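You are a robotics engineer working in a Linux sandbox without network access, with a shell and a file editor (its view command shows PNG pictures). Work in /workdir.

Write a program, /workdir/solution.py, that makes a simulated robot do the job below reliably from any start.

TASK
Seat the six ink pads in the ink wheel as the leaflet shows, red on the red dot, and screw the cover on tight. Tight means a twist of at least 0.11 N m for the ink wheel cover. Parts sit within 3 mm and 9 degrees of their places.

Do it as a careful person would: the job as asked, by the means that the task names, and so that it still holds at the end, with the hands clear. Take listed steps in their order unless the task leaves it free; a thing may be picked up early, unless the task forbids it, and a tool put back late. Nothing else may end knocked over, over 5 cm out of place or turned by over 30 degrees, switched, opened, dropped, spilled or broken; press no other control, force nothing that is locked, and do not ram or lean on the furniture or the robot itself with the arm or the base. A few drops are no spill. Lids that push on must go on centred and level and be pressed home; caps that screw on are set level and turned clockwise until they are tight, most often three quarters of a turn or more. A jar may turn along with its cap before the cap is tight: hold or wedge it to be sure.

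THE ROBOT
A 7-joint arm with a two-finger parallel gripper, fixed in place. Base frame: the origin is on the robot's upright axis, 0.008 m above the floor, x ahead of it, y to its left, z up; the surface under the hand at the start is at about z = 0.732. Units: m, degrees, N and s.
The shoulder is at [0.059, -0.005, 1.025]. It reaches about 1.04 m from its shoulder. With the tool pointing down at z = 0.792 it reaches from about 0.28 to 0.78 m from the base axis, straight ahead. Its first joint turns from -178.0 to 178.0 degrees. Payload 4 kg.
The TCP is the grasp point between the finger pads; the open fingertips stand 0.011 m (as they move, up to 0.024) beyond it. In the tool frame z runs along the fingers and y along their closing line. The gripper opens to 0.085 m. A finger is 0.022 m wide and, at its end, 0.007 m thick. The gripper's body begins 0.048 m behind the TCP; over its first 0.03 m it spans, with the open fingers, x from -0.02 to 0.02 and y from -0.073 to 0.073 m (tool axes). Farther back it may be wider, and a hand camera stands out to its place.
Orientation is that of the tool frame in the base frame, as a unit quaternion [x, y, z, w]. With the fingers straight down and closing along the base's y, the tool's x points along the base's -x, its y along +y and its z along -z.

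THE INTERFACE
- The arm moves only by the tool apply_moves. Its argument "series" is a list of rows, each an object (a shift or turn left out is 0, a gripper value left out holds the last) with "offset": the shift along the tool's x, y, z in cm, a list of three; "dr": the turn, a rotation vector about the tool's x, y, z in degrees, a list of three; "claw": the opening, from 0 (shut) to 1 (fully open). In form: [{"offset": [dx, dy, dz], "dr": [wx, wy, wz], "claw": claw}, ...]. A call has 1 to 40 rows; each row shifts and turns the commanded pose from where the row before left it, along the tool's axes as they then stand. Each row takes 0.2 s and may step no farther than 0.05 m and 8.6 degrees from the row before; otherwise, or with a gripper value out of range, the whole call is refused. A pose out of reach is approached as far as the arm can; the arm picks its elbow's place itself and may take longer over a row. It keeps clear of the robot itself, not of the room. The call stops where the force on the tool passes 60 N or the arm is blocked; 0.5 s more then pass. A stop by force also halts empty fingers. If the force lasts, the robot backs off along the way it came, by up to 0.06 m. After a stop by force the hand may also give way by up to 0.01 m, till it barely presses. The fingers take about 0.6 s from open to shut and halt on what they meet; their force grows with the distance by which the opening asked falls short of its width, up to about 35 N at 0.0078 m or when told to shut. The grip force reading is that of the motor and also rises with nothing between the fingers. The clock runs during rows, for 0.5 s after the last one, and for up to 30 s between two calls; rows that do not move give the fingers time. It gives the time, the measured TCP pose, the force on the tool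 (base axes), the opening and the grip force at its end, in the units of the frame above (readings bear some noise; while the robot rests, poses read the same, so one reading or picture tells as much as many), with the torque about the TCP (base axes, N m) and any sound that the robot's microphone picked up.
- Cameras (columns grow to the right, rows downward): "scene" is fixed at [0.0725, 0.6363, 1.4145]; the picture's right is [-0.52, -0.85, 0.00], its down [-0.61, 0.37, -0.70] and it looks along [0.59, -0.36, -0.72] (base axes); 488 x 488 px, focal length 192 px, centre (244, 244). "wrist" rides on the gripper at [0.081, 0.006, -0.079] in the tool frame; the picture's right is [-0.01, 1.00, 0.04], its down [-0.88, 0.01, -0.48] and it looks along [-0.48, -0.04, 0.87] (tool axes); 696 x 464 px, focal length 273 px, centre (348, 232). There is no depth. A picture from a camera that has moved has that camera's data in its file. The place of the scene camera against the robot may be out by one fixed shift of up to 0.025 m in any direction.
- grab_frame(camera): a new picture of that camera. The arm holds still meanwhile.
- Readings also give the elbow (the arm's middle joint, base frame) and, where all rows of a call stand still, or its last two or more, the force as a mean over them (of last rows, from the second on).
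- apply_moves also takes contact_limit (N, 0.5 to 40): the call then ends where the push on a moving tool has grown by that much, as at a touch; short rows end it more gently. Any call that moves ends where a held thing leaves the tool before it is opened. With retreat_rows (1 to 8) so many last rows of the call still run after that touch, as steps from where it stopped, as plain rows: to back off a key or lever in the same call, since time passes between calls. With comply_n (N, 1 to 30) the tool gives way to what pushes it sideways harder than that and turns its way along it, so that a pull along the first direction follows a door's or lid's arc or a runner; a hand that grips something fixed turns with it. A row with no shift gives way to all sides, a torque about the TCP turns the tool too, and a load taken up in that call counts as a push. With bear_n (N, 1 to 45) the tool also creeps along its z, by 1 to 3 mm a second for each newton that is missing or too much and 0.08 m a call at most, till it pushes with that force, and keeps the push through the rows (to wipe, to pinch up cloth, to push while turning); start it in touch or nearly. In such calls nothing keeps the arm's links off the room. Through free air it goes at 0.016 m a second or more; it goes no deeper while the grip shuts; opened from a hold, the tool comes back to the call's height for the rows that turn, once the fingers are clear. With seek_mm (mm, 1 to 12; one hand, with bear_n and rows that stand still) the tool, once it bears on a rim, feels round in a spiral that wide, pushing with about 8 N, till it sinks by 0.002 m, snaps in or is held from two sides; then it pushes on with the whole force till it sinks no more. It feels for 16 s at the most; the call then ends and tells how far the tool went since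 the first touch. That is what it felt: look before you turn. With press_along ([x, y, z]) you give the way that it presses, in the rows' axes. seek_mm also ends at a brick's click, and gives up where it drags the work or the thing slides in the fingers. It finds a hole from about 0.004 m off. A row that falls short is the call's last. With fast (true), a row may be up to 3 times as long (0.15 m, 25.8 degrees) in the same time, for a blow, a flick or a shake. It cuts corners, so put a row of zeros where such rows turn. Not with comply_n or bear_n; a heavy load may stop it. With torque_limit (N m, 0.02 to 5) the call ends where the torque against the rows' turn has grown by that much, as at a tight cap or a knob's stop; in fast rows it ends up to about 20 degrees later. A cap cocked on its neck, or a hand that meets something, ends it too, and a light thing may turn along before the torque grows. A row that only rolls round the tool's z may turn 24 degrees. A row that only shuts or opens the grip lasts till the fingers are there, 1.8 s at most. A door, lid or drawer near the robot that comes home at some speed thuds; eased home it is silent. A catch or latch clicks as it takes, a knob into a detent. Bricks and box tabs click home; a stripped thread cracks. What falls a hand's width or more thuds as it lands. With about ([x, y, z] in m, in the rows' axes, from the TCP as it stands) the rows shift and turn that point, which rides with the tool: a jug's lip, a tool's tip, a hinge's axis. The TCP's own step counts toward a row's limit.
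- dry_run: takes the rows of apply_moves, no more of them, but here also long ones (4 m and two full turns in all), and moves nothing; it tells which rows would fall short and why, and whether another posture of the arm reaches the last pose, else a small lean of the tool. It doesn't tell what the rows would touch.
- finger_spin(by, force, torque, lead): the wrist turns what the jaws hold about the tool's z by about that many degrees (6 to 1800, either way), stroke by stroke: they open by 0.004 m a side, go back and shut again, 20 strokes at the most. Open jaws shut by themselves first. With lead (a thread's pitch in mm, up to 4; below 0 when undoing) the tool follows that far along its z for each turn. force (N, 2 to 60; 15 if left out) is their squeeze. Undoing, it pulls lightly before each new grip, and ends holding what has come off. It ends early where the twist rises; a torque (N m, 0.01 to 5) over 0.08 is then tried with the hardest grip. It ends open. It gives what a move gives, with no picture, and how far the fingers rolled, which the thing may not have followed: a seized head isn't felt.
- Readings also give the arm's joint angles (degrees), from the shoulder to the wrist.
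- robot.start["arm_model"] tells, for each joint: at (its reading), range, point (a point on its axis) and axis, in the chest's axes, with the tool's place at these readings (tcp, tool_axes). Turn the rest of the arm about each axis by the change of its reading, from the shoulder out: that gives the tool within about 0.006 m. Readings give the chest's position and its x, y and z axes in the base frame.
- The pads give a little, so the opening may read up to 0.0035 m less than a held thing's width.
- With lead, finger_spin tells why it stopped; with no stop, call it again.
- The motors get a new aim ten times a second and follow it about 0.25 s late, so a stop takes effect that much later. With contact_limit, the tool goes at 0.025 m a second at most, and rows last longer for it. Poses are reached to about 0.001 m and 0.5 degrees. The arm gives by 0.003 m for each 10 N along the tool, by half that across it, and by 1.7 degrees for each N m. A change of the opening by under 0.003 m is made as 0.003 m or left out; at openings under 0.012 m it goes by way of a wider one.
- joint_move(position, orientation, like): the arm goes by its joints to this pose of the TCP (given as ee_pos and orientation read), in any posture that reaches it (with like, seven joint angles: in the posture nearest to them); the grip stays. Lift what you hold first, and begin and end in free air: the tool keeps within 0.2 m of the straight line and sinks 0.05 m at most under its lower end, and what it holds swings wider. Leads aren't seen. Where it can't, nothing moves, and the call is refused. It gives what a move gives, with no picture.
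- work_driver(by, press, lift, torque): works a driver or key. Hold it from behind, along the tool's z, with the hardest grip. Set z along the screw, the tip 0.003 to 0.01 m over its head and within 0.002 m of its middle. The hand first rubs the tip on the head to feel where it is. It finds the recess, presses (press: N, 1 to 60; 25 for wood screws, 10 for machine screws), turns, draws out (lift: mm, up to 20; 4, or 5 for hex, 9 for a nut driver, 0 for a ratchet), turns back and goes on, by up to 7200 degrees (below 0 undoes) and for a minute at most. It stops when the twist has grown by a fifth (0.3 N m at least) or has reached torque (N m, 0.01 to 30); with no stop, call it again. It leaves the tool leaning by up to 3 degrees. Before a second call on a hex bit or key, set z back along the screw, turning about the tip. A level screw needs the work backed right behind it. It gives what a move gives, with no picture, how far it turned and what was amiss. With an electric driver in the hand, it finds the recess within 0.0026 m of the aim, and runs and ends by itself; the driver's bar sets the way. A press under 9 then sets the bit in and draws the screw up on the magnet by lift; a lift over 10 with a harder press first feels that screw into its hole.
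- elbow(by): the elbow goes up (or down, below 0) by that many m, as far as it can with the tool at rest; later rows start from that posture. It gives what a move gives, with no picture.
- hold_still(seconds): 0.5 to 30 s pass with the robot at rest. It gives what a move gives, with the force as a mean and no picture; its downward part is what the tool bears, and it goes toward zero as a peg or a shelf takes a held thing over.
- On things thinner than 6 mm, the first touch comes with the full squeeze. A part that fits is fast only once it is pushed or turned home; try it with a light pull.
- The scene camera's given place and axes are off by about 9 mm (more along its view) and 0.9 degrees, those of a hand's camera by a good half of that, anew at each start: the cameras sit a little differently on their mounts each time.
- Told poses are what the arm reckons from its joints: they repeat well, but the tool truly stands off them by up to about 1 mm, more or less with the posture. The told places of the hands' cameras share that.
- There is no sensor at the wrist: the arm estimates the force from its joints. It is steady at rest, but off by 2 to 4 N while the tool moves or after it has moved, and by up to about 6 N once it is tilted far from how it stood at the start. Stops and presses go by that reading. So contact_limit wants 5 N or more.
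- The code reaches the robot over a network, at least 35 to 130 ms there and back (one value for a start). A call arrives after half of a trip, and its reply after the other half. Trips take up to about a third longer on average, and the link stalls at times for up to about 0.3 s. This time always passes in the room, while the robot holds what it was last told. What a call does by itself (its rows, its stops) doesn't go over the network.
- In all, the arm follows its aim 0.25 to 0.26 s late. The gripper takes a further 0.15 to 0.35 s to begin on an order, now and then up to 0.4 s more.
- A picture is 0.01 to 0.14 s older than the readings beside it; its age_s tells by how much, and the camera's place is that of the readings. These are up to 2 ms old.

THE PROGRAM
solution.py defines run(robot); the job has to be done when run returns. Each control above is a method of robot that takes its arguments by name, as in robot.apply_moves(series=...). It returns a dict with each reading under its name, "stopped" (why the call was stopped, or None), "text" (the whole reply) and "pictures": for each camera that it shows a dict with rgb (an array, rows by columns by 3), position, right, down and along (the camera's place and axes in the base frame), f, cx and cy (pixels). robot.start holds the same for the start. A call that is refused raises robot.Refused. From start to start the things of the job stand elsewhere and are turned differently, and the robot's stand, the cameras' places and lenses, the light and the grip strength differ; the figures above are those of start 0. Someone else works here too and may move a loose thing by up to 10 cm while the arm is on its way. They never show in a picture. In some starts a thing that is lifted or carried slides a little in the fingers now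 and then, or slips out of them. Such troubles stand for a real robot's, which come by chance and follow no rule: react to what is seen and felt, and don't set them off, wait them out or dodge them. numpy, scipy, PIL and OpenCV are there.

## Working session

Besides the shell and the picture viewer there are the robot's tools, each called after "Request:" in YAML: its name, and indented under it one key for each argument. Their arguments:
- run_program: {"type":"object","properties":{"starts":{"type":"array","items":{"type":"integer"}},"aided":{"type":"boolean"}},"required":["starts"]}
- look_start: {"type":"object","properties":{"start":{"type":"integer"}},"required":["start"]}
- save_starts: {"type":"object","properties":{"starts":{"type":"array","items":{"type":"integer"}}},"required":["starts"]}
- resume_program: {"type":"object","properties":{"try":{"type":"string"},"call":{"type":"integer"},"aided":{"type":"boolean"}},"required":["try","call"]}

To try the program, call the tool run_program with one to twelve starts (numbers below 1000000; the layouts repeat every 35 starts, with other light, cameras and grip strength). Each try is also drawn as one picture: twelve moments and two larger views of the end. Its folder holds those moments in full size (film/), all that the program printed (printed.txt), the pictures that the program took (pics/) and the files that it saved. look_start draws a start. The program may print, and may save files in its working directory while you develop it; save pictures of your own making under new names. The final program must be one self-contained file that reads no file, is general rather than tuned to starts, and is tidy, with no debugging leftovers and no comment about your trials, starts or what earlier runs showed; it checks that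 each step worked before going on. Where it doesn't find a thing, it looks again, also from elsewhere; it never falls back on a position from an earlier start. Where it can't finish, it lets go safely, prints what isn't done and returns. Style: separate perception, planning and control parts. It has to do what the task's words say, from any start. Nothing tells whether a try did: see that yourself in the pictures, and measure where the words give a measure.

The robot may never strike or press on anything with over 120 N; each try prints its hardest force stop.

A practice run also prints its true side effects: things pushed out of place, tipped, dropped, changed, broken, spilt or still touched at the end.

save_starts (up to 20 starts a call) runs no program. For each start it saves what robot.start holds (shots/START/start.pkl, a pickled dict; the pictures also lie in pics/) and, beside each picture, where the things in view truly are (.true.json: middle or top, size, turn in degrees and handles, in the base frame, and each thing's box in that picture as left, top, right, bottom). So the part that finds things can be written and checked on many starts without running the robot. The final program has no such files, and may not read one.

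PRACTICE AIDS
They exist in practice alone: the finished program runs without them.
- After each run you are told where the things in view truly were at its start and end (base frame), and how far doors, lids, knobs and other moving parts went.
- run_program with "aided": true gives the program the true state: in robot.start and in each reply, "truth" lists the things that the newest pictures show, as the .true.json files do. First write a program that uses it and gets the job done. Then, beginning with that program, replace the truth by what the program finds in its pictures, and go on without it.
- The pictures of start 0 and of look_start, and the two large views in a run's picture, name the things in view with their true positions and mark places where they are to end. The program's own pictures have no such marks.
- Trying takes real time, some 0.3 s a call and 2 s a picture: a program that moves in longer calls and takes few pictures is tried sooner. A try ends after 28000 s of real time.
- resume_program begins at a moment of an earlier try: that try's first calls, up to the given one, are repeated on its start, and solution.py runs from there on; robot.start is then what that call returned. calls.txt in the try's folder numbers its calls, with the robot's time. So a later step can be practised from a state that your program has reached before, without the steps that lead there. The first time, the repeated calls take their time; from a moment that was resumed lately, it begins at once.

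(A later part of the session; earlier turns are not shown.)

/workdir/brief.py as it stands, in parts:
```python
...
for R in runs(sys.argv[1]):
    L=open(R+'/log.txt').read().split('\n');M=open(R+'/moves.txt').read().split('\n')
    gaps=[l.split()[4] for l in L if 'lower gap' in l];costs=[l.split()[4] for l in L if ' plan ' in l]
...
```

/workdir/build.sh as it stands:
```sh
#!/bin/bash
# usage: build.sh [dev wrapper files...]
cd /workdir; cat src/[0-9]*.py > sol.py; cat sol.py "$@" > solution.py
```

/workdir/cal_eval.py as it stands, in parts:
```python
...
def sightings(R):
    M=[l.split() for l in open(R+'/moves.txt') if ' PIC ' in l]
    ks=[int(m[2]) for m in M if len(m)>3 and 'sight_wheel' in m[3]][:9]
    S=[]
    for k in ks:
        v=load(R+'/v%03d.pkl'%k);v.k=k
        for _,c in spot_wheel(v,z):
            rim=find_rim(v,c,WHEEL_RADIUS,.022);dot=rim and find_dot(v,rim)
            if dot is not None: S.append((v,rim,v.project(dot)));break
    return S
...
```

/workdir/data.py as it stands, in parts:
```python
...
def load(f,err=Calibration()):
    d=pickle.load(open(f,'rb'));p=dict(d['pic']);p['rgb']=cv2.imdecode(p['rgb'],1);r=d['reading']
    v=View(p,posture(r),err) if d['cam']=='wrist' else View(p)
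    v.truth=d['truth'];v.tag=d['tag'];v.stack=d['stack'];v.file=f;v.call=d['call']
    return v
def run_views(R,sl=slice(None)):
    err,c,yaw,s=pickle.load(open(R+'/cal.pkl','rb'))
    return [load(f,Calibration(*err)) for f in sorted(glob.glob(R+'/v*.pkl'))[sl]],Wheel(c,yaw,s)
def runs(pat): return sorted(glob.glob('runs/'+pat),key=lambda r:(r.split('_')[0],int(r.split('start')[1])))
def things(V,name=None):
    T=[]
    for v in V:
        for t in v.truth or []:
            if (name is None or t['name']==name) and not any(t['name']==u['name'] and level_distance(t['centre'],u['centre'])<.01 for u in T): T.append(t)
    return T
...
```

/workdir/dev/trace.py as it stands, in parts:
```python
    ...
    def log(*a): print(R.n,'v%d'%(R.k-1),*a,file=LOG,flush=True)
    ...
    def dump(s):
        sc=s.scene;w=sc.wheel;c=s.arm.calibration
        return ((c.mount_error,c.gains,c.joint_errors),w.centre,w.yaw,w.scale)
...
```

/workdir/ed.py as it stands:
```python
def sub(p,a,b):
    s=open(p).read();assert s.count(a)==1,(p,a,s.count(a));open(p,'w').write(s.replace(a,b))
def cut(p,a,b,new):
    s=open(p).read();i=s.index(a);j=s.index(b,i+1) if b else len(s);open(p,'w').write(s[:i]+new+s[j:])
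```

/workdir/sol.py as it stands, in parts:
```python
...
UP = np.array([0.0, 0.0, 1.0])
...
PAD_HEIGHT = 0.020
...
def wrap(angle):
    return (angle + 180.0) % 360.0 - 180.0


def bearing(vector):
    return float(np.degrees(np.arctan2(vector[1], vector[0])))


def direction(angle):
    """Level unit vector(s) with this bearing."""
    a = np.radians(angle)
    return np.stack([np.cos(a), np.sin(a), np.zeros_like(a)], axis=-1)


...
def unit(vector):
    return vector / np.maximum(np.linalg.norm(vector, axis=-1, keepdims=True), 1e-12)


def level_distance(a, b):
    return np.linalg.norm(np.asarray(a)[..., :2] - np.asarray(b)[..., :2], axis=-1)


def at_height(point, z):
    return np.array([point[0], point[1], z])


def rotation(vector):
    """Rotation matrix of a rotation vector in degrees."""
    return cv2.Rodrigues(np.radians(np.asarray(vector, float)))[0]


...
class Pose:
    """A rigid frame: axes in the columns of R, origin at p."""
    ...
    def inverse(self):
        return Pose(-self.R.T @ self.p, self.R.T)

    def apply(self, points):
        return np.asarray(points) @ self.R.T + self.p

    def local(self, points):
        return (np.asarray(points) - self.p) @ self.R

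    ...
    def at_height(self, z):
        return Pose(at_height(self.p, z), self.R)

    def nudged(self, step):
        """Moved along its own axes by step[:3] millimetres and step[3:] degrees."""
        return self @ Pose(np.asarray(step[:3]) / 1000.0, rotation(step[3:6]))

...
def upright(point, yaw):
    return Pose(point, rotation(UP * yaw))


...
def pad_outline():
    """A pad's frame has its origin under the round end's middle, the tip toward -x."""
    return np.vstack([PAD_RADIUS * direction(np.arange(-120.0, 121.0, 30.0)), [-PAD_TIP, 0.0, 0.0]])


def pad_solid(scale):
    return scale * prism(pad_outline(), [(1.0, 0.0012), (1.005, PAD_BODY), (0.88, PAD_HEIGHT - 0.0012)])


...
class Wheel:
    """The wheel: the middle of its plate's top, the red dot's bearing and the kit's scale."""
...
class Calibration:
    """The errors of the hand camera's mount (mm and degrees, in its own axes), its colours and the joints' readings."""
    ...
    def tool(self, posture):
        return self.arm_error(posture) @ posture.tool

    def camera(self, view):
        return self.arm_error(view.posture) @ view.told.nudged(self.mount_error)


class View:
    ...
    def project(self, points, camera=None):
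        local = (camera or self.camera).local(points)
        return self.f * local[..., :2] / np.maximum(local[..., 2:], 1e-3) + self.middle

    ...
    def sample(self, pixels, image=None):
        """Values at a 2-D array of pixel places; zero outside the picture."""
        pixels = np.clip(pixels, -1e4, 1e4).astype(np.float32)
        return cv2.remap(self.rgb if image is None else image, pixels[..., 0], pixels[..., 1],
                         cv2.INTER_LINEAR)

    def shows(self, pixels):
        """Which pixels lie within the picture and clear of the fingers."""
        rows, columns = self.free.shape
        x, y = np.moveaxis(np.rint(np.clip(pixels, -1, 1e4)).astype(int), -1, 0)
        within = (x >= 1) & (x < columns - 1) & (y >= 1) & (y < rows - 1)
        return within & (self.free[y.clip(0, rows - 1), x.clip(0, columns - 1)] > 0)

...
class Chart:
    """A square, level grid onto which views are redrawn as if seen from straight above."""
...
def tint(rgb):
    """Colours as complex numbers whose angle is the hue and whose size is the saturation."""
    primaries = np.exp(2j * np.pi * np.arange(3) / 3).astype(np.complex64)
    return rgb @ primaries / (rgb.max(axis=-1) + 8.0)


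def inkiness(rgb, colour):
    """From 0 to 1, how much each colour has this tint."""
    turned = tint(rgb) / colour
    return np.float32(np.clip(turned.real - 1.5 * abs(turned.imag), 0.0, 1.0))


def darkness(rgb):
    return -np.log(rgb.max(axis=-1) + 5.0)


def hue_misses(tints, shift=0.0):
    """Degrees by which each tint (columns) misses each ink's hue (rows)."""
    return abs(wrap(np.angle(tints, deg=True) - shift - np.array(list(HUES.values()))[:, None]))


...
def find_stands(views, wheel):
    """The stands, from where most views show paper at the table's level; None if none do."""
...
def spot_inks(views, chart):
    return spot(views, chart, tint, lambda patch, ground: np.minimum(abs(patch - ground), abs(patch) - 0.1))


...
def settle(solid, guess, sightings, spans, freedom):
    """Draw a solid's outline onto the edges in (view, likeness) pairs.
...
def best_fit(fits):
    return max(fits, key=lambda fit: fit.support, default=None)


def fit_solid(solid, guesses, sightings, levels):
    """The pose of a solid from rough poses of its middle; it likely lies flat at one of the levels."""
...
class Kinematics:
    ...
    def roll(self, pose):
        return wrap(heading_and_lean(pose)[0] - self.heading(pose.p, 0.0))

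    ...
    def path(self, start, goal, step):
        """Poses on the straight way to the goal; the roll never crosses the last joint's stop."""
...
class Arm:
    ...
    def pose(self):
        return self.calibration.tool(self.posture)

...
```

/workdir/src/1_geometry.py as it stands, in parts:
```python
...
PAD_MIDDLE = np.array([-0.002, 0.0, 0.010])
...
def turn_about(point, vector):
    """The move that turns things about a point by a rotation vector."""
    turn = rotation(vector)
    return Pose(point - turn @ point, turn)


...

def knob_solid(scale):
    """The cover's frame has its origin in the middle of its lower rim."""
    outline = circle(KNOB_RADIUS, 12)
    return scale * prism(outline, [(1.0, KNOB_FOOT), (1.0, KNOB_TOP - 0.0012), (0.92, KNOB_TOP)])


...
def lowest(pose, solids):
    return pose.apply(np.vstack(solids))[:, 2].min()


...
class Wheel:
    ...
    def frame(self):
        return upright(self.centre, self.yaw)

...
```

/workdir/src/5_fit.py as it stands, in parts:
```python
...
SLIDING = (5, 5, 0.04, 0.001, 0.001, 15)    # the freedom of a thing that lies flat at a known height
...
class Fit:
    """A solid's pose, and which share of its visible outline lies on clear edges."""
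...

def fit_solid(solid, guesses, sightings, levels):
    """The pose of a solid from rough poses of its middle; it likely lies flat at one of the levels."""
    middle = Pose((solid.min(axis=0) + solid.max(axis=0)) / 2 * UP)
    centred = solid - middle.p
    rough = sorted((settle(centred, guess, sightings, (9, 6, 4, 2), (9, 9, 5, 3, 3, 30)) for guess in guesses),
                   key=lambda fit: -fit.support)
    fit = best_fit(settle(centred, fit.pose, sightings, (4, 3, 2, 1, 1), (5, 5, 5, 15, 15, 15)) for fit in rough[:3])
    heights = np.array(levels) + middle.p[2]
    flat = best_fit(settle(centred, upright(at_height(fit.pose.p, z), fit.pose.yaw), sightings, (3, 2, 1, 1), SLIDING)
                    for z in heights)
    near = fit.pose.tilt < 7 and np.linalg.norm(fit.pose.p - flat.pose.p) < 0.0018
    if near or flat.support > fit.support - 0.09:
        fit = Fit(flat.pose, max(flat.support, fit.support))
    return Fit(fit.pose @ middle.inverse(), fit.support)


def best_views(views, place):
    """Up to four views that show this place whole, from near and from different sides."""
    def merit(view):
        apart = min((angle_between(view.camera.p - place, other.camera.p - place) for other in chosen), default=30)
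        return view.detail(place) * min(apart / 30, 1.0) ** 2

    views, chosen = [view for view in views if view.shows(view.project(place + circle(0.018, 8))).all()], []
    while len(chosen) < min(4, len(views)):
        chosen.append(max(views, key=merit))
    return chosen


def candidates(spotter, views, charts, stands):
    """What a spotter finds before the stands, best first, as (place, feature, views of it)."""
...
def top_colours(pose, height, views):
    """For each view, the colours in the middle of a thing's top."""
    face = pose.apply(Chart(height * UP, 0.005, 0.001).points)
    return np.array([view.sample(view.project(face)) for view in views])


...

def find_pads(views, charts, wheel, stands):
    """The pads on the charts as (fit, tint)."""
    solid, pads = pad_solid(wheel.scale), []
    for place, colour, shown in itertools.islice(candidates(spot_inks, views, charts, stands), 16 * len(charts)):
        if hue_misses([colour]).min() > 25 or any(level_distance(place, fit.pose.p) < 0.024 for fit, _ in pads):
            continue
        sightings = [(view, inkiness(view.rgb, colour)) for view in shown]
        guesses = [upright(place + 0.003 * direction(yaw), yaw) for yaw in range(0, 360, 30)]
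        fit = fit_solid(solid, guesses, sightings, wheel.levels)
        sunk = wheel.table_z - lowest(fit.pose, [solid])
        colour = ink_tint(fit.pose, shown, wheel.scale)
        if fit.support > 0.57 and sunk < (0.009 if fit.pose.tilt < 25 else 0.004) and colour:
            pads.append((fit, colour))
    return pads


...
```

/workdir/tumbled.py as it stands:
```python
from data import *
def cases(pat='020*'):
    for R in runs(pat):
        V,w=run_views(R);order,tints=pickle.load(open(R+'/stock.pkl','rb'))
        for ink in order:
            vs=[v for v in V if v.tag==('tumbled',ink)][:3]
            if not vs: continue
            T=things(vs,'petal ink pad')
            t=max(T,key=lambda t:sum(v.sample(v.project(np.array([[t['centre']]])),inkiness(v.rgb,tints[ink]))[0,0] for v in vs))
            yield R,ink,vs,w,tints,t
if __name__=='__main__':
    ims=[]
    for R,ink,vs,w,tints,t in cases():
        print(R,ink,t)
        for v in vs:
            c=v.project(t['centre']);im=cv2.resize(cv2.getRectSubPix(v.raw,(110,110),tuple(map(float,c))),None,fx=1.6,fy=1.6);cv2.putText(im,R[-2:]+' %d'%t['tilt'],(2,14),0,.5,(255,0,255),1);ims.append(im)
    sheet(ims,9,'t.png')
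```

View /workdir/t.png

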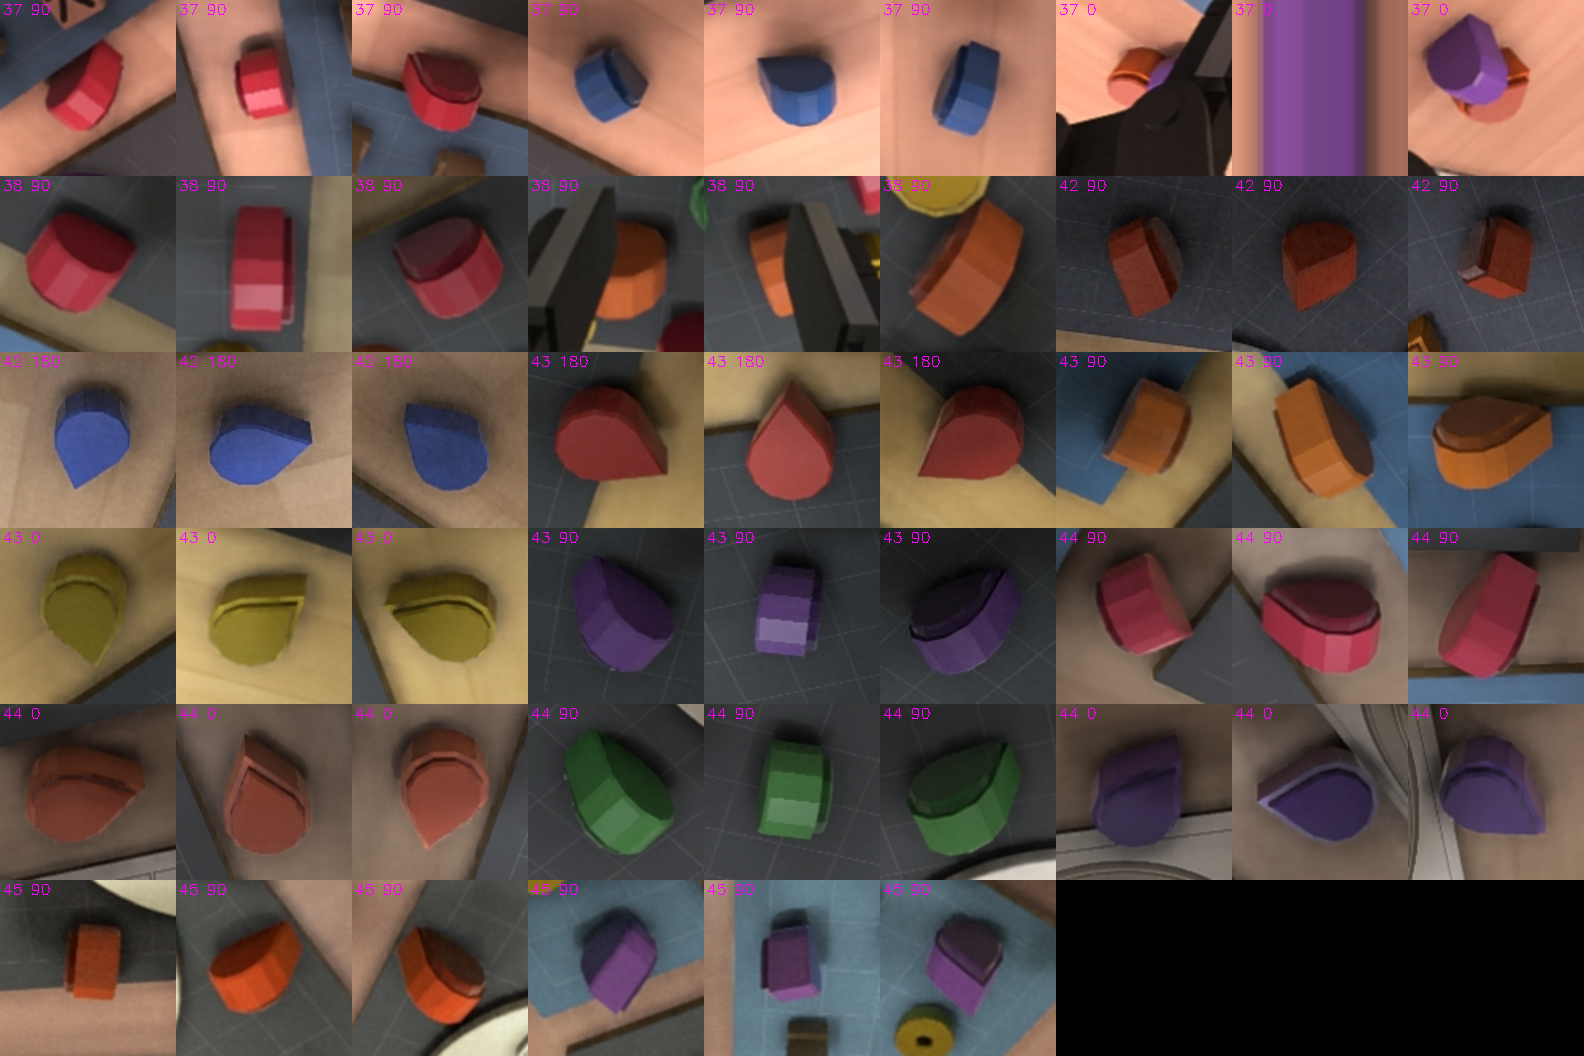

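```bash
cd /workdir && cat > t1.py <<'EOF'
from tumbled import *
import time
from multiprocessing import Pool
def free(centred,guesses,sg,freedom):
    rough=sorted((settle(centred,g,sg,(9,6,4,2),freedom) for g in guesses),key=lambda f:-f.support)
    return best_fit(settle(centred,f.pose,sg,(4,3,2,1,1),(5,5,5,15,15,15)) for f in rough[:3])
def ledge(pose,vs,s):
    o=[]
    c=pad_outline();e=np.vstack([c+k/3*(np.roll(c,1,0)-c) for k in (1,2)])
    for v in vs:
        if unit(pose.local(v.camera.p))[2]<.25: continue
        L=np.stack([e*k+UP*PAD_HEIGHT for k in np.linspace(.55,.9,12)],1)
        d=v.sample(v.project(pose.apply(s*L)),darkness(v.rgb))
        o.append(np.median(np.ptp(d,axis=1)))
    return np.round(o,2)
def work(R):
  out=[]
  for R,ink,vs,w,tints,t in cases(R[5:]):
    solid=pad_solid(w.scale);mid=Pose((solid.min(0)+solid.max(0))/2*UP);cen=solid-mid.p
    ch=[Chart(at_height(t['centre'],w.mat_z+.009+r),.15,.002) for r in(0,.014,.028)]
    sp=sorted((f for c in ch for f in spot_inks(vs,c)),key=lambda f:-f[0]);sp=[f for f in sp if abs(np.angle(f[2]/tints[ink],deg=True))<12 and level_distance(f[1],t['centre'])<.04]
    if not sp: out.append((R[-2:],ink,'no spot'));continue
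    place=sp[0][1];sg=[(v,inkiness(v.rgb,sp[0][2])) for v in vs];t0=time.time()
    G=lambda vec:[Pose(place,rotation(UP*y)@rotation(vec)).nudged((3,0,0,0,0,0)) for y in range(0,360,30)]
    up=free(cen,G((0,0,0)),sg,(9,9,5,3,3,30));dn=free(cen,G((180,0,0)),sg,(9,9,5,3,3,30))
    sd=best_fit(free(cen,G(90*direction(b+90)),sg,(9,9,9,15,15,30)) for b in(125,-125,0))
    b=best_fit([up,dn,sd]);fl=settle(cen,b.pose.nudged((0,0,0,180,0,0)),sg,(4,3,2,1,1),(5,5,5,15,15,15))
    P=b.pose@mid.inverse();F=fl.pose@mid.inverse()
    out.append((R[-2:],ink,t['tilt'],'up %.2f/%d dn %.2f/%d side %.2f/%d flip %.2f'%(up.support,up.pose.tilt,dn.support,dn.pose.tilt,sd.support,sd.pose.tilt,fl.support),'err',(1000*(P.apply(w.scale*np.array((-.0055,0,.01)))-t['centre'])).round(1),'yaw %d'%wrap(bearing(-P.R[:,1])-t['yaw']),ledge(P,vs,w.scale),ledge(F,vs,w.scale),'%.1fs'%(time.time()-t0)))
  return out
cv2.setNumThreads(1)
for o in Pool(2).map(work,runs('020*'),1):
    for l in o: print(*l)
EOF
time python3 t1.py
```

```text
37 red 90 up 0.69/27 dn 0.62/152 side 0.77/87 flip 0.65 err [-0.5  0.1 -1.5] yaw 1 [0.29] [0.2] 0.5s
37 blue 90 up 0.47/18 dn 0.46/164 side 0.69/90 flip 0.68 err [-0.  -0.1 -0.9] yaw 1 [0.2  0.21] [0.17] 0.5s
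37 purple 0 up 0.75/18 dn 0.69/156 side 0.76/85 flip 0.74 err [-19.6  13.2  -1.6] yaw -89 [] [0.13 0.05] 0.5s
38 red 90 up 0.52/21 dn 0.47/156 side 0.78/85 flip 0.65 err [-0.8 -0.2  0.3] yaw 10 [0.25] [0.06] 0.5s
38 orange 90 up 0.54/3 dn 0.47/167 side 0.85/90 flip 0.85 err [-0.8  1.8 -0.1] yaw -179 [0.12] [] 0.5s
42 red 90 up 0.49/24 dn 0.49/158 side 0.80/89 flip 0.74 err [0.5 1.8 0.2] yaw 0 [0.2  0.33] [0.6] 0.5s
42 blue 180 up 0.94/1 dn 0.92/179 side 0.50/76 flip 0.92 err [-0.1  0.9  2.7] yaw 179 [0.07 0.21 0.2 ] [] 0.5s
43 red 180 up 0.96/1 dn 0.92/178 side 0.58/70 flip 0.92 err [-0.3 -0.   0.8] yaw 179 [0.04 0.31 0.05] [] 0.5s
43 orange 90 up 0.51/8 dn 0.52/166 side 0.74/89 flip 0.63 err [-0.6  0.3 -1.4] yaw 0 [0.39] [0.21] 0.5s
43 yellow 0 up 0.93/0 dn 0.90/178 side 0.56/74 flip 0.90 err [-0.5  0.3 -1.1] yaw 0 [0.23 0.26 0.32] [] 0.5s
43 purple 90 up 0.56/36 dn 0.57/148 side 0.78/86 flip 0.70 err [-0.1  0.3 -0.8] yaw -4 [0.54] [0.08] 0.5s
44 red 90 up 0.62/25 dn 0.61/169 side 0.81/93 flip 0.71 err [-1.4  0.8  0.4] yaw -12 [0.34] [0.1  0.12] 0.5s
44 orange 0 up 0.89/3 dn 0.86/175 side 0.60/106 flip 0.86 err [-0.7 -0.7  0.3] yaw -1 [0.21 0.13 0.18] [] 0.5s
44 green 90 up 0.63/29 dn 0.57/148 side 0.79/91 flip 0.65 err [-0.9 -0.5 -0.2] yaw 2 [0.31] [0.12] 0.5s
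44 purple 0 up 0.84/1 dn 0.69/177 side 0.46/119 flip 0.69 err [-0.7  0.4  0.5] yaw 0 [0.18 0.42 0.25] [] 0.5s
45 red 90 up 0.59/37 dn 0.57/144 side 0.85/87 flip 0.76 err [-0.6  1.4 -0.1] yaw 1 [0.35] [0.07] 0.5s
45 purple 90 up 0.51/21 dn 0.46/168 side 0.69/85 flip 0.62 err [-0.7  0.8 -0.5] yaw 0 [0.33] [0.13] 0.5s
real	0m9.583s
user	0m17.664s
sys	0m0.399s
```

```bash
cd /workdir && cat > t2.py <<'EOF'
from tumbled import *
from multiprocessing import Pool
def free(centred,guesses,sg,freedom):
    rough=sorted((settle(centred,g,sg,(9,6,4,2),freedom) for g in guesses),key=lambda f:-f.support)
    return best_fit(settle(centred,f.pose,sg,(4,3,2,1,1),(5,5,5,15,15,15)) for f in rough[:3])
def profiles(pose,vs,s):
    c=s*pad_outline();sides=np.roll(c,-1,0)-c;o=[]
    for v in vs:
        sight=unit(pose.local(v.camera.p))
        for m,n in zip(c+sides/2,unit(np.cross(sides,UP))):
            if sight[2]>.15 and n@sight>.15:
                a=m+UP*s*.007;b=.4*m+UP*s*PAD_HEIGHT;t=np.cross(n,UP)
                px=v.project(pose.apply(np.linspace(a,b,40)[None]+np.linspace(-.002,.002,5)[:,None,None]*t))
                if v.shows(px).all(): o.append((sight[2],n@sight,v.sample(px).mean(0)))
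    return o
def flipped(P,s): return P@Pose(UP*s*PAD_HEIGHT,rotation((180,0,0)))
def work(R):
  out=[]
  if '/020' in R:
   for R,ink,vs,w,tints,t in cases(R[5:]):
    if (R[-2:],ink)==('37','purple'): continue
    solid=pad_solid(w.scale);mid=Pose((solid.min(0)+solid.max(0))/2*UP);cen=solid-mid.p
    place=np.array(t['centre']);sg=[(v,inkiness(v.rgb,tints[ink])) for v in vs]
    G=lambda vec:[Pose(place,rotation(UP*y)@rotation(vec)).nudged((5,0,0,0,0,0)) for y in range(0,360,30)]
    if t['tilt']==90: f=best_fit(free(cen,G(90*direction(b+90)),sg,(9,9,9,15,15,30)) for b in(125,-125,0))
    else: f=free(cen,G((0,0,0)),sg,(9,9,5,3,3,30))
    P=f.pose@mid.inverse()
    if (R[-2:],ink)==('38','orange'): P=flipped(P,w.scale)
    out.append((R[5:],ink,t['tilt'],t['tilt']!=180,profiles(P,vs,w.scale)))
    if t['tilt']==90: out.append((R[5:],ink,90,False,profiles(flipped(P,w.scale),vs,w.scale)))
  else:
    err,c,yaw,s=pickle.load(open(R+'/cal.pkl','rb'));W=Wheel(c,yaw,s);order,tints=pickle.load(open(R+'/stock.pkl','rb'))
    for l in open(R+'/log.txt'):
        a=l.replace('[',' ').replace(']',' ').split()
        if len(a)>3 and a[2]=='locate' and a[3]!='cover':
            k=int(a[1][1:]);p=np.array(a[4:7],float)/1000+W.mat_z*UP+.009*UP
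            V=[load(R+'/v%03d.pkl'%j,Calibration(*err)) for j in(k-2,k-1,k)];sg=[(v,inkiness(v.rgb,tints[a[3]])) for v in V]
            f=fit_solid(pad_solid(s),[upright(p,y) for y in range(0,360,30)],sg,W.levels)
            out.append((R[5:],a[3]+str(k),0,True,profiles(f.pose,V,s)))
  return out
cv2.setNumThreads(1)
O=sum(Pool(2).map(work,[R for R in runs('020*')+runs('01[4569]*') if os.path.exists(R+'/stock.pkl')],1),[])
pickle.dump(O,open('ledge.pkl','wb'))
EOF
time python3 t2.py; cat > t3.py <<'EOF'
from data import *
O=pickle.load(open('ledge.pkl','rb'))
def ridge(d): return (d-np.maximum(np.minimum.accumulate(d),np.minimum.accumulate(d[::-1])[::-1])).max()
def hat(d,k=15): return (d-ndimage.grey_opening(d,size=k,mode='nearest')).max()
F={'valley':lambda d:ridge(d),'bright':lambda d:ridge(-d),'min':lambda d:min(ridge(d),ridge(-d)),'hat':hat,'hatmin':lambda d:min(hat(d),hat(-d)),'rel':lambda d:hat(d)/(np.ptp(d)+.1),'relr':lambda d:ridge(d)/(np.ptp(d)+.1),'back':lambda d:(np.maximum.accumulate(-d)+d).max()}
np.set_printoptions(precision=2)
for n,f in F.items():
    sc=np.array([np.median([f(darkness(p)) for a,b,p in o[4] if a>.25 and b>.25] or [np.nan]) for o in O]);t=np.array([o[2] for o in O]);y=np.array([o[3] for o in O])
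    print(n,'upright',np.sort(sc[t==0])[[0,1,2,5,12,120]],'nan',np.isnan(sc[t==0]).sum(),'down',sc[t==180]);print('   side ink',sc[(t==90)&y]);print('   side bot',sc[(t==90)&~y])
EOF
python3 t3.py
```

```text
valley upright [0.18 0.25 0.25 0.26 0.28 0.41] nan 0 down [0.02 0.02]
   side ink [0.19 0.21 0.14 0.   0.39 0.22 0.41 0.55 0.39 0.16 0.3 ]
   side bot [0.   0.   0.01  nan 0.04 0.01 0.02 0.   0.02 0.01 0.02]
bright upright [0.05 0.07 0.07 0.12 0.15 0.35] nan 0 down [0.02 0.02]
   side ink [0.19 0.06 0.11 0.11 0.19 0.22 0.36 0.55 0.22 0.15 0.3 ]
   side bot [0.01 0.   0.01  nan 0.04 0.02 0.03 0.01 0.02 0.07 0.05]
min upright [0.05 0.07 0.07 0.12 0.15 0.34] nan 0 down [0.02 0.01]
   side ink [0.19 0.05 0.11 0.   0.19 0.22 0.36 0.55 0.22 0.15 0.3 ]
   side bot [0.   0.   0.01  nan 0.04 0.01 0.02 0.   0.02 0.01 0.02]
hat upright [0.18 0.25 0.25 0.26 0.29 0.41] nan 0 down [0.1  0.07]
   side ink [0.19 0.22 0.18 0.07 0.39 0.22 0.52 0.55 0.39 0.46 0.3 ]
   side bot [0.26 0.03 0.03  nan 0.04 0.12 0.05 0.12 0.05 0.05 0.17]
hatmin upright [0.05 0.07 0.09 0.11 0.14 0.3 ] nan 0 down [0.03 0.02]
   side ink [0.19 0.13 0.11 0.06 0.25 0.22 0.36 0.55 0.22 0.15 0.3 ]
   side bot [0.01 0.03 0.01  nan 0.04 0.02 0.03 0.01 0.03 0.04 0.03]
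rel upright [0.31 0.34 0.37 0.4  0.45 0.61] nan 0 down [0.11 0.08]
   side ink [0.23 0.26 0.21 0.09 0.45 0.22 0.38 0.43 0.34 0.36 0.29]
   side bot [0.23 0.03 0.03  nan 0.06 0.11 0.07 0.38 0.06 0.06 0.24]
relr upright [0.27 0.3  0.31 0.38 0.41 0.61] nan 0 down [0.02 0.02]
   side ink [0.23 0.25 0.16 0.   0.45 0.22 0.31 0.43 0.34 0.11 0.29]
   side bot [0.   0.   0.01  nan 0.06 0.01 0.03 0.02 0.02 0.01 0.03]
back upright [0.18 0.25 0.25 0.26 0.29 0.43] nan 0 down [0.02 0.02]
   side ink [0.84 0.71 0.79 0.75 0.76 0.86 1.22 1.14 0.91 1.14 0.92]
   side bot [0.99 0.86 0.73  nan 0.66 1.01 0.7  0.23 0.79 0.8  0.65]
real	0m30.228s
user	0m58.885s
sys	0m0.584s
```

```bash
cd /workdir && cat > t.py <<'EOF'
from ed import *
p='src/1_geometry.py'
sub(p,'''def knob_solid(scale):''','''def pad_flip(scale):
    """The turn, in a pad's frame, that swaps its inked top and its bottom."""
    return turn_about(scale * PAD_MIDDLE, (180.0, 0.0, 0.0))


def pad_lean(side, angle):
    """The turn that leans a pad toward the side with this bearing in its own frame."""
    return Pose(R=rotation(angle * direction(side + 90.0)))


def knob_solid(scale):''')
p='src/5_fit.py'
cut(p,'def fit_solid(','def best_views(','''def fit_solid(solid, guesses, sightings, levels=()):
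    """The pose of a solid from rough poses of its middle; it likely lies flat if levels are given for that."""
    middle = Pose((solid.min(axis=0) + solid.max(axis=0)) / 2 * UP)
    centred = solid - middle.p
    freedom = (9, 9, 5, 3, 3, 30) if levels else (9, 9, 9, 15, 15, 30)
    rough = sorted((settle(centred, guess, sightings, (9, 6, 4, 2), freedom) for guess in guesses),
                   key=lambda fit: -fit.support)
    fit = best_fit(settle(centred, fit.pose, sightings, (4, 3, 2, 1, 1), (5, 5, 5, 15, 15, 15)) for fit in rough[:3])
    flats = [upright(at_height(fit.pose.p, z + middle.p[2]), fit.pose.yaw) for z in levels]
    flat = best_fit(settle(centred, guess, sightings, (3, 2, 1, 1), SLIDING) for guess in flats)
    if flat and (flat.support > fit.support - 0.09
                 or fit.pose.tilt < 7 and np.linalg.norm(fit.pose.p - flat.pose.p) < 0.0018):
        fit = Fit(flat.pose, max(flat.support, fit.support))
    return Fit(fit.pose @ middle.inverse(), fit.support)


''')
sub(p,'''def find_pads(views''','''def fit_pad(place, sightings, wheel):
    """The fit of the pad at about this place: upright, or on its side where that fits clearly better."""
    def guesses(lean):
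        return [upright(place, yaw) @ lean @ Pose((0.003, 0.0, 0.0)) for yaw in range(0, 360, 30)]

    solid = pad_solid(wheel.scale)
    fit = fit_solid(solid, guesses(Pose()), sightings, wheel.levels)
    if 0.35 < fit.support < 0.8:
        fallen = best_fit(fit_solid(solid, guesses(pad_lean(side, 90.0)), sightings) for side in (0, 125, -125))
        if fallen.support > fit.support + 0.04:
            return fallen
    return fit


def find_pads(views''')
EOF
python3 t.py && ./build.sh && cat > t2.py <<'EOF'
from tumbled import *
from multiprocessing import Pool
def cands(R,tag,views,c,half,w,st,tints,T):
    ch=[Chart(at_height(c,w.mat_z+.009*w.scale+r),half,.003 if half>.2 else .002) for r in (0,.014,.028)];o=[];found=[];solid=pad_solid(w.scale)
    for place,col,shown in itertools.islice(candidates(spot_inks,views,ch,st),48):
        if hue_misses([col]).min()>25 or any(level_distance(place,p)<.024 for p in found): continue
        sg=[(v,inkiness(v.rgb,col)) for v in shown]
        G=lambda lean:[upright(place,y)@lean@Pose((.003,0,0)) for y in range(0,360,30)]
        up=fit_solid(solid,G(Pose()),sg,w.levels)
        if up.support>.8: found.append(up.pose.p);continue
        if up.support<.25: continue
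        f=best_fit(fit_solid(solid,G(pad_lean(s,90)),sg) for s in(0,125,-125))
        m=f.pose.apply(w.scale*np.array((-.0055,0,.01)));t=min(T,key=lambda t:level_distance(t['centre'],m))
        pa=top_colours(Pose(f.pose.apply(w.scale*PAD_MIDDLE)),0.008,shown);c2=tint(pa).mean()
        ink=min(tints,key=lambda i:abs(np.angle(c2/tints[i])))
        o.append(dict(R=R[5:],tag=tag,up=up.support,uptilt=up.pose.tilt,sup=f.support,tilt=f.pose.tilt,d=1000*level_distance(t['centre'],m),name=t['name'],ttilt=t['tilt'],ink=ink,hue=np.angle(c2/tints[ink],deg=True),sat=abs(c2/tints[ink]),low=1000*(lowest(f.pose,[solid])-w.table_z),spread=np.median([np.std(tint(p)) for p in pa])/abs(c2)))
        if max(f.support,up.support)>.66: found.append(f.pose.p)
    return o
def work(R):
    V,w=run_views(R);order,tints=pickle.load(open(R+'/stock.pkl','rb'))
    ks=[k for k,v in enumerate(V) if 'take_stock' in v.stack];st=find_stands(V[ks[0]-9:ks[-1]+1],w);o=[]
    cl=[k for k,v in enumerate(V) if 'look_closely' in v.stack and (v.tag!='cover')]
    for k in cl[::3]:
        vs=V[k:k+3];c=np.mean([v.tool.p for v in vs],0)
        o+=cands(R,'c%d'%k,vs,c,.15,w,st,tints,things(vs))
    ov=[v for v in V if v.tag=='over']
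    for n,vs in (('A',ov[:6]),('B',ov[6:])) if ov else (('S',[V[k] for k in ks[:6]]),):
        o+=cands(R,n,vs,w.centre,.6,w,st,tints,things(vs))
    return o
cv2.setNumThreads(1)
O=sum(Pool(2).map(work,runs('020*')+runs('016*'),1),[])
pickle.dump(O,open('side.pkl','wb'));print(len(O))
EOF
time python3 t2.py
```

```text
1529
real	7m13.864s
user	13m34.433s
sys	0m2.826s
```

```bash
cd /workdir && cat > t3.py <<'EOF'
from data import *
O=pickle.load(open('side.pkl','rb'))
def show(o): print('%s %s up %.2f side %.2f/%d d%.0f %s/%d %s hue %.0f sat %.2f low %.0f spr %.2f'%(o['R'][:3]+o['R'][9:],o['tag'],o['up'],o['sup'],o['tilt'],o['d'],o['name'][:9],o['ttilt'],o['ink'][:3],o['hue'],o['sat'],o['low'],o['spread']))
pad=lambda o:o['name']=='petal ink pad' and o['d']<12
print('TRUE side');[show(o) for o in sorted(O,key=lambda o:o['sup']) if pad(o) and o['ttilt']==90]
print('upright pads');[show(o) for o in sorted([o for o in O if pad(o) and o['ttilt']!=90],key=lambda o:o['up']-o['sup'])[:6]]
print('others');[show(o) for o in sorted([o for o in O if not pad(o)],key=lambda o:-o['sup'])[:22]]
EOF
python3 t3.py
```

```text
TRUE side
02038 c36 up 0.35 side 0.35/104 d10 petal ink/90 yel hue 27 sat 0.43 low 24 spr 0.31
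02043 c54 up 0.45 side 0.35/98 d8 petal ink/90 pur hue 2 sat 0.97 low 8 spr 0.19
02043 c51 up 0.45 side 0.46/102 d4 petal ink/90 ora hue -3 sat 0.51 low 11 spr 0.87
02044 c45 up 0.62 side 0.47/133 d1 petal ink/90 gre hue 1 sat 0.97 low 3 spr 0.15
02037 c48 up 0.31 side 0.56/87 d4 petal ink/90 red hue -0 sat 0.92 low -2 spr 0.11
02037 c42 up 0.27 side 0.58/84 d6 petal ink/90 red hue 0 sat 0.98 low -2 spr 0.14
02043 c51 up 0.55 side 0.59/82 d2 petal ink/90 ora hue 4 sat 1.01 low 6 spr 0.11
02043 c54 up 0.69 side 0.64/30 d5 petal ink/90 pur hue 4 sat 1.08 low 2 spr 0.06
02044 c27 up 0.53 side 0.65/85 d1 petal ink/90 red hue 2 sat 1.16 low -0 spr 0.07
02043 A up 0.51 side 0.67/87 d1 petal ink/90 ora hue 5 sat 1.09 low 7 spr 0.08
02038 c36 up 0.59 side 0.68/87 d2 petal ink/90 ora hue 3 sat 1.04 low 7 spr 0.05
02038 c36 up 0.70 side 0.69/87 d2 petal ink/90 ora hue 3 sat 1.04 low 7 spr 0.05
02043 B up 0.50 side 0.69/80 d4 petal ink/90 ora hue 5 sat 1.11 low 4 spr 0.03
02045 c39 up 0.50 side 0.69/85 d1 petal ink/90 pur hue 7 sat 1.18 low 6 spr 0.04
02044 c33 up 0.66 side 0.69/83 d3 petal ink/90 red hue 2 sat 1.21 low -1 spr 0.04
02037 c39 up 0.47 side 0.69/90 d0 petal ink/90 blu hue -3 sat 1.01 low -1 spr 0.07
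02042 c27 up 0.44 side 0.70/107 d4 petal ink/90 red hue 1 sat 1.10 low 9 spr 0.02
02044 c27 up 0.57 side 0.71/86 d1 petal ink/90 red hue 2 sat 1.20 low -0 spr 0.07
02038 c36 up 0.50 side 0.71/91 d2 petal ink/90 ora hue 1 sat 0.87 low 7 spr 0.13
02043 c57 up 0.56 side 0.72/92 d0 petal ink/90 pur hue 4 sat 1.02 low 6 spr 0.11
02038 c45 up 0.72 side 0.74/65 d3 petal ink/90 ora hue 3 sat 1.05 low 5 spr 0.04
02043 c33 up 0.51 side 0.74/89 d1 petal ink/90 ora hue 4 sat 1.10 low 7 spr 0.05
02037 c48 up 0.61 side 0.74/89 d1 petal ink/90 red hue -0 sat 0.91 low -1 spr 0.12
02037 c48 up 0.68 side 0.76/88 d1 petal ink/90 red hue -0 sat 0.91 low -1 spr 0.12
02038 B up 0.48 side 0.77/93 d1 petal ink/90 ora hue 6 sat 0.97 low 6 spr 0.03
02037 c24 up 0.62 side 0.77/89 d1 petal ink/90 red hue -0 sat 0.90 low -0 spr 0.12
02037 c24 up 0.69 side 0.77/87 d1 petal ink/90 red hue -0 sat 0.90 low -1 spr 0.12
02038 c39 up 0.55 side 0.77/91 d1 petal ink/90 red hue 0 sat 1.02 low 6 spr 0.11
02044 c24 up 0.58 side 0.78/94 d2 petal ink/90 red hue 2 sat 1.20 low 0 spr 0.02
02044 c24 up 0.42 side 0.78/94 d2 petal ink/90 red hue 2 sat 1.20 low 0 spr 0.02
02038 c27 up 0.38 side 0.78/92 d1 petal ink/90 red hue 0 sat 0.97 low 8 spr 0.17
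02043 c51 up 0.56 side 0.78/86 d0 petal ink/90 pur hue 4 sat 0.96 low 6 spr 0.13
02043 B up 0.49 side 0.78/86 d2 petal ink/90 pur hue 4 sat 0.99 low 8 spr 0.05
02038 c42 up 0.40 side 0.78/94 d1 petal ink/90 ora hue 7 sat 0.97 low 4 spr 0.12
02038 c24 up 0.52 side 0.78/85 d1 petal ink/90 red hue 0 sat 0.99 low 6 spr 0.12
02037 c51 up 0.45 side 0.79/84 d1 petal ink/90 red hue -1 sat 0.98 low -2 spr 0.14
02044 c45 up 0.63 side 0.79/91 d1 petal ink/90 gre hue 0 sat 0.98 low 6 spr 0.16
02038 c36 up 0.54 side 0.79/83 d1 petal ink/90 red hue 2 sat 1.13 low 4 spr 0.04
02037 c51 up 0.45 side 0.79/84 d1 petal ink/90 red hue -1 sat 0.98 low -2 spr 0.14
02044 c24 up 0.40 side 0.79/93 d2 petal ink/90 red hue 2 sat 1.20 low 0 spr 0.02
02044 c45 up 0.51 side 0.79/93 d1 petal ink/90 red hue 2 sat 1.22 low 0 spr 0.02
02042 c24 up 0.49 side 0.80/89 d2 petal ink/90 red hue 2 sat 1.09 low 7 spr 0.09
02038 A up 0.51 side 0.80/91 d1 petal ink/90 ora hue 7 sat 0.83 low 8 spr 0.10
02037 A up 0.54 side 0.80/88 d1 petal ink/90 blu hue -4 sat 1.03 low -2 spr 0.05
02044 c24 up 0.61 side 0.81/93 d2 petal ink/90 red hue 2 sat 1.20 low 0 spr 0.02
02038 c39 up 0.59 side 0.82/91 d1 petal ink/90 red hue 0 sat 1.02 low 4 spr 0.12
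02038 B up 0.46 side 0.82/89 d2 petal ink/90 red hue -1 sat 0.90 low 7 spr 0.16
02037 c39 up 0.56 side 0.83/89 d0 petal ink/90 blu hue -3 sat 1.01 low -1 spr 0.07
02043 A up 0.54 side 0.84/90 d0 petal ink/90 pur hue 3 sat 1.03 low 6 spr 0.04
02043 c54 up 0.62 side 0.84/89 d2 petal ink/90 ora hue 3 sat 1.09 low 5 spr 0.08
02037 A up 0.62 side 0.84/84 d0 petal ink/90 red hue -1 sat 0.94 low -2 spr 0.10
02038 c24 up 0.43 side 0.84/83 d1 petal ink/90 red hue 0 sat 0.94 low 5 spr 0.15
02045 c24 up 0.59 side 0.85/87 d2 petal ink/90 red hue 0 sat 1.07 low 6 spr 0.03
02045 B up 0.59 side 0.85/84 d1 petal ink/90 red hue -1 sat 1.03 low 5 spr 0.07
02044 c48 up 0.44 side 0.85/89 d1 petal ink/90 gre hue -1 sat 0.88 low 7 spr 0.53
02045 A up 0.53 side 0.85/88 d1 petal ink/90 pur hue 4 sat 1.21 low 7 spr 0.08
02045 B up 0.58 side 0.86/86 d1 petal ink/90 pur hue 5 sat 1.27 low 5 spr 0.05
02037 B up 0.56 side 0.86/83 d0 petal ink/90 red hue -0 sat 0.98 low -3 spr 0.09
02044 B up 0.60 side 0.86/88 d2 petal ink/90 gre hue 1 sat 1.06 low 7 spr 0.08
02038 c45 up 0.35 side 0.86/97 d1 petal ink/90 red hue -1 sat 0.89 low 6 spr 0.13
02038 c33 up 0.50 side 0.87/95 d1 petal ink/90 red hue -0 sat 0.96 low 7 spr 0.13
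02038 c45 up 0.50 side 0.87/96 d1 petal ink/90 red hue 0 sat 0.97 low 6 spr 0.13
02037 B up 0.50 side 0.87/91 d1 petal ink/90 blu hue -4 sat 0.99 low -0 spr 0.09
02038 A up 0.59 side 0.87/88 d2 petal ink/90 red hue -0 sat 0.99 low 7 spr 0.09
02037 c51 up 0.49 side 0.87/91 d1 petal ink/90 blu hue -4 sat 1.00 low 0 spr 0.11
02044 B up 0.56 side 0.89/88 d2 petal ink/90 gre hue 1 sat 1.06 low 7 spr 0.08
02044 c36 up 0.68 side 0.89/94 d1 petal ink/90 red hue 0 sat 0.54 low -1 spr 0.03
02037 c51 up 0.50 side 0.90/91 d1 petal ink/90 blu hue -4 sat 1.00 low -0 spr 0.11
02037 c51 up 0.52 side 0.90/91 d1 petal ink/90 blu hue -4 sat 1.00 low -0 spr 0.10
02044 B up 0.71 side 0.92/91 d2 petal ink/90 red hue 3 sat 1.22 low 1 spr 0.04
02044 A up 0.58 side 0.94/92 d2 petal ink/90 red hue 2 sat 1.21 low -0 spr 0.03
02037 A up 0.78 side 0.95/89 d1 petal ink/90 pur hue 6 sat 1.15 low -0 spr 0.07
upright pads
01624 c25 up 0.30 side 0.89/3 d1 petal ink/0 pur hue -3 sat 0.84 low 7 spr 0.02
01619 c54 up 0.33 side 0.84/9 d0 petal ink/11 red hue 1 sat 0.90 low 1 spr 0.02
02044 c33 up 0.37 side 0.88/2 d1 petal ink/0 gre hue 7 sat 0.63 low 8 spr 0.03
01619 c73 up 0.40 side 0.91/4 d0 petal ink/0 yel hue -1 sat 0.94 low 7 spr 0.02
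02045 c24 up 0.40 side 0.83/173 d1 petal ink/0 ora hue -0 sat 0.93 low 5 spr 0.02
0161 c32 up 0.26 side 0.62/56 d3 petal ink/0 pur hue -3 sat 0.85 low -1 spr 0.04
others
01626 c18 up 0.41 side 0.96/70 d26 letter e /0 yel hue -6 sat 0.18 low 67 spr 0.07
01617 S up 0.39 side 0.92/65 d88 clamp fra/0 blu hue -14 sat 0.66 low 5 spr 0.05
01623 c54 up 0.31 side 0.92/91 d66 letter e /0 yel hue -11 sat 0.24 low 66 spr 0.03
01617 S up 0.37 side 0.91/65 d41 clamp fra/0 blu hue -13 sat 0.66 low 1 spr 0.04
01610 c25 up 0.33 side 0.88/82 d42 letter e /0 yel hue -9 sat 0.33 low 32 spr 0.13
0161 c77 up 0.41 side 0.86/98 d121 petal ink/0 ora hue 8 sat 0.27 low 57 spr 0.11
01617 c28 up 0.26 side 0.85/122 d15 thumb nut/0 yel hue -12 sat 0.23 low 57 spr 0.02
02037 c27 up 0.42 side 0.84/104 d39 petal ink/0 ora hue 9 sat 0.24 low 69 spr 0.04
02043 c27 up 0.37 side 0.83/64 d23 letter k /0 yel hue -12 sat 0.33 low 70 spr 0.11
01623 S up 0.39 side 0.82/62 d166 type hold/0 blu hue -16 sat 0.61 low -5 spr 0.25
02043 B up 0.34 side 0.82/62 d39 clamp fra/0 blu hue -9 sat 0.77 low -10 spr 0.10
02043 B up 0.37 side 0.81/62 d83 clamp fra/0 blu hue -9 sat 0.76 low -4 spr 0.12
01623 S up 0.33 side 0.80/117 d158 type hold/0 blu hue -16 sat 0.59 low -1 spr 0.32
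02038 c39 up 0.29 side 0.78/107 d33 letter e /0 yel hue -12 sat 0.20 low 47 spr 0.04
02045 A up 0.36 side 0.76/55 d73 clamp fra/0 blu hue -16 sat 0.61 low -7 spr 0.27
02037 A up 0.46 side 0.76/96 d2 letter e /0 ora hue 8 sat 0.54 low 1 spr 0.29
02045 A up 0.30 side 0.75/53 d92 clamp fra/0 blu hue -17 sat 0.61 low -5 spr 0.24
01626 S up 0.37 side 0.74/61 d156 type hold/0 blu hue -14 sat 0.46 low 12 spr 0.72
0161 c25 up 0.33 side 0.72/90 d1 letter o /0 ora hue 10 sat 0.44 low -1 spr 0.13
01625 S up 0.39 side 0.72/62 d156 type hold/0 blu hue 2 sat 0.40 low -7 spr 0.97
02042 A up 0.42 side 0.72/79 d38 petal ink/0 ora hue 4 sat 0.47 low -15 spr 0.05
01626 S up 0.35 side 0.71/117 d160 type hold/0 blu hue -14 sat 0.50 low -1 spr 0.60
```

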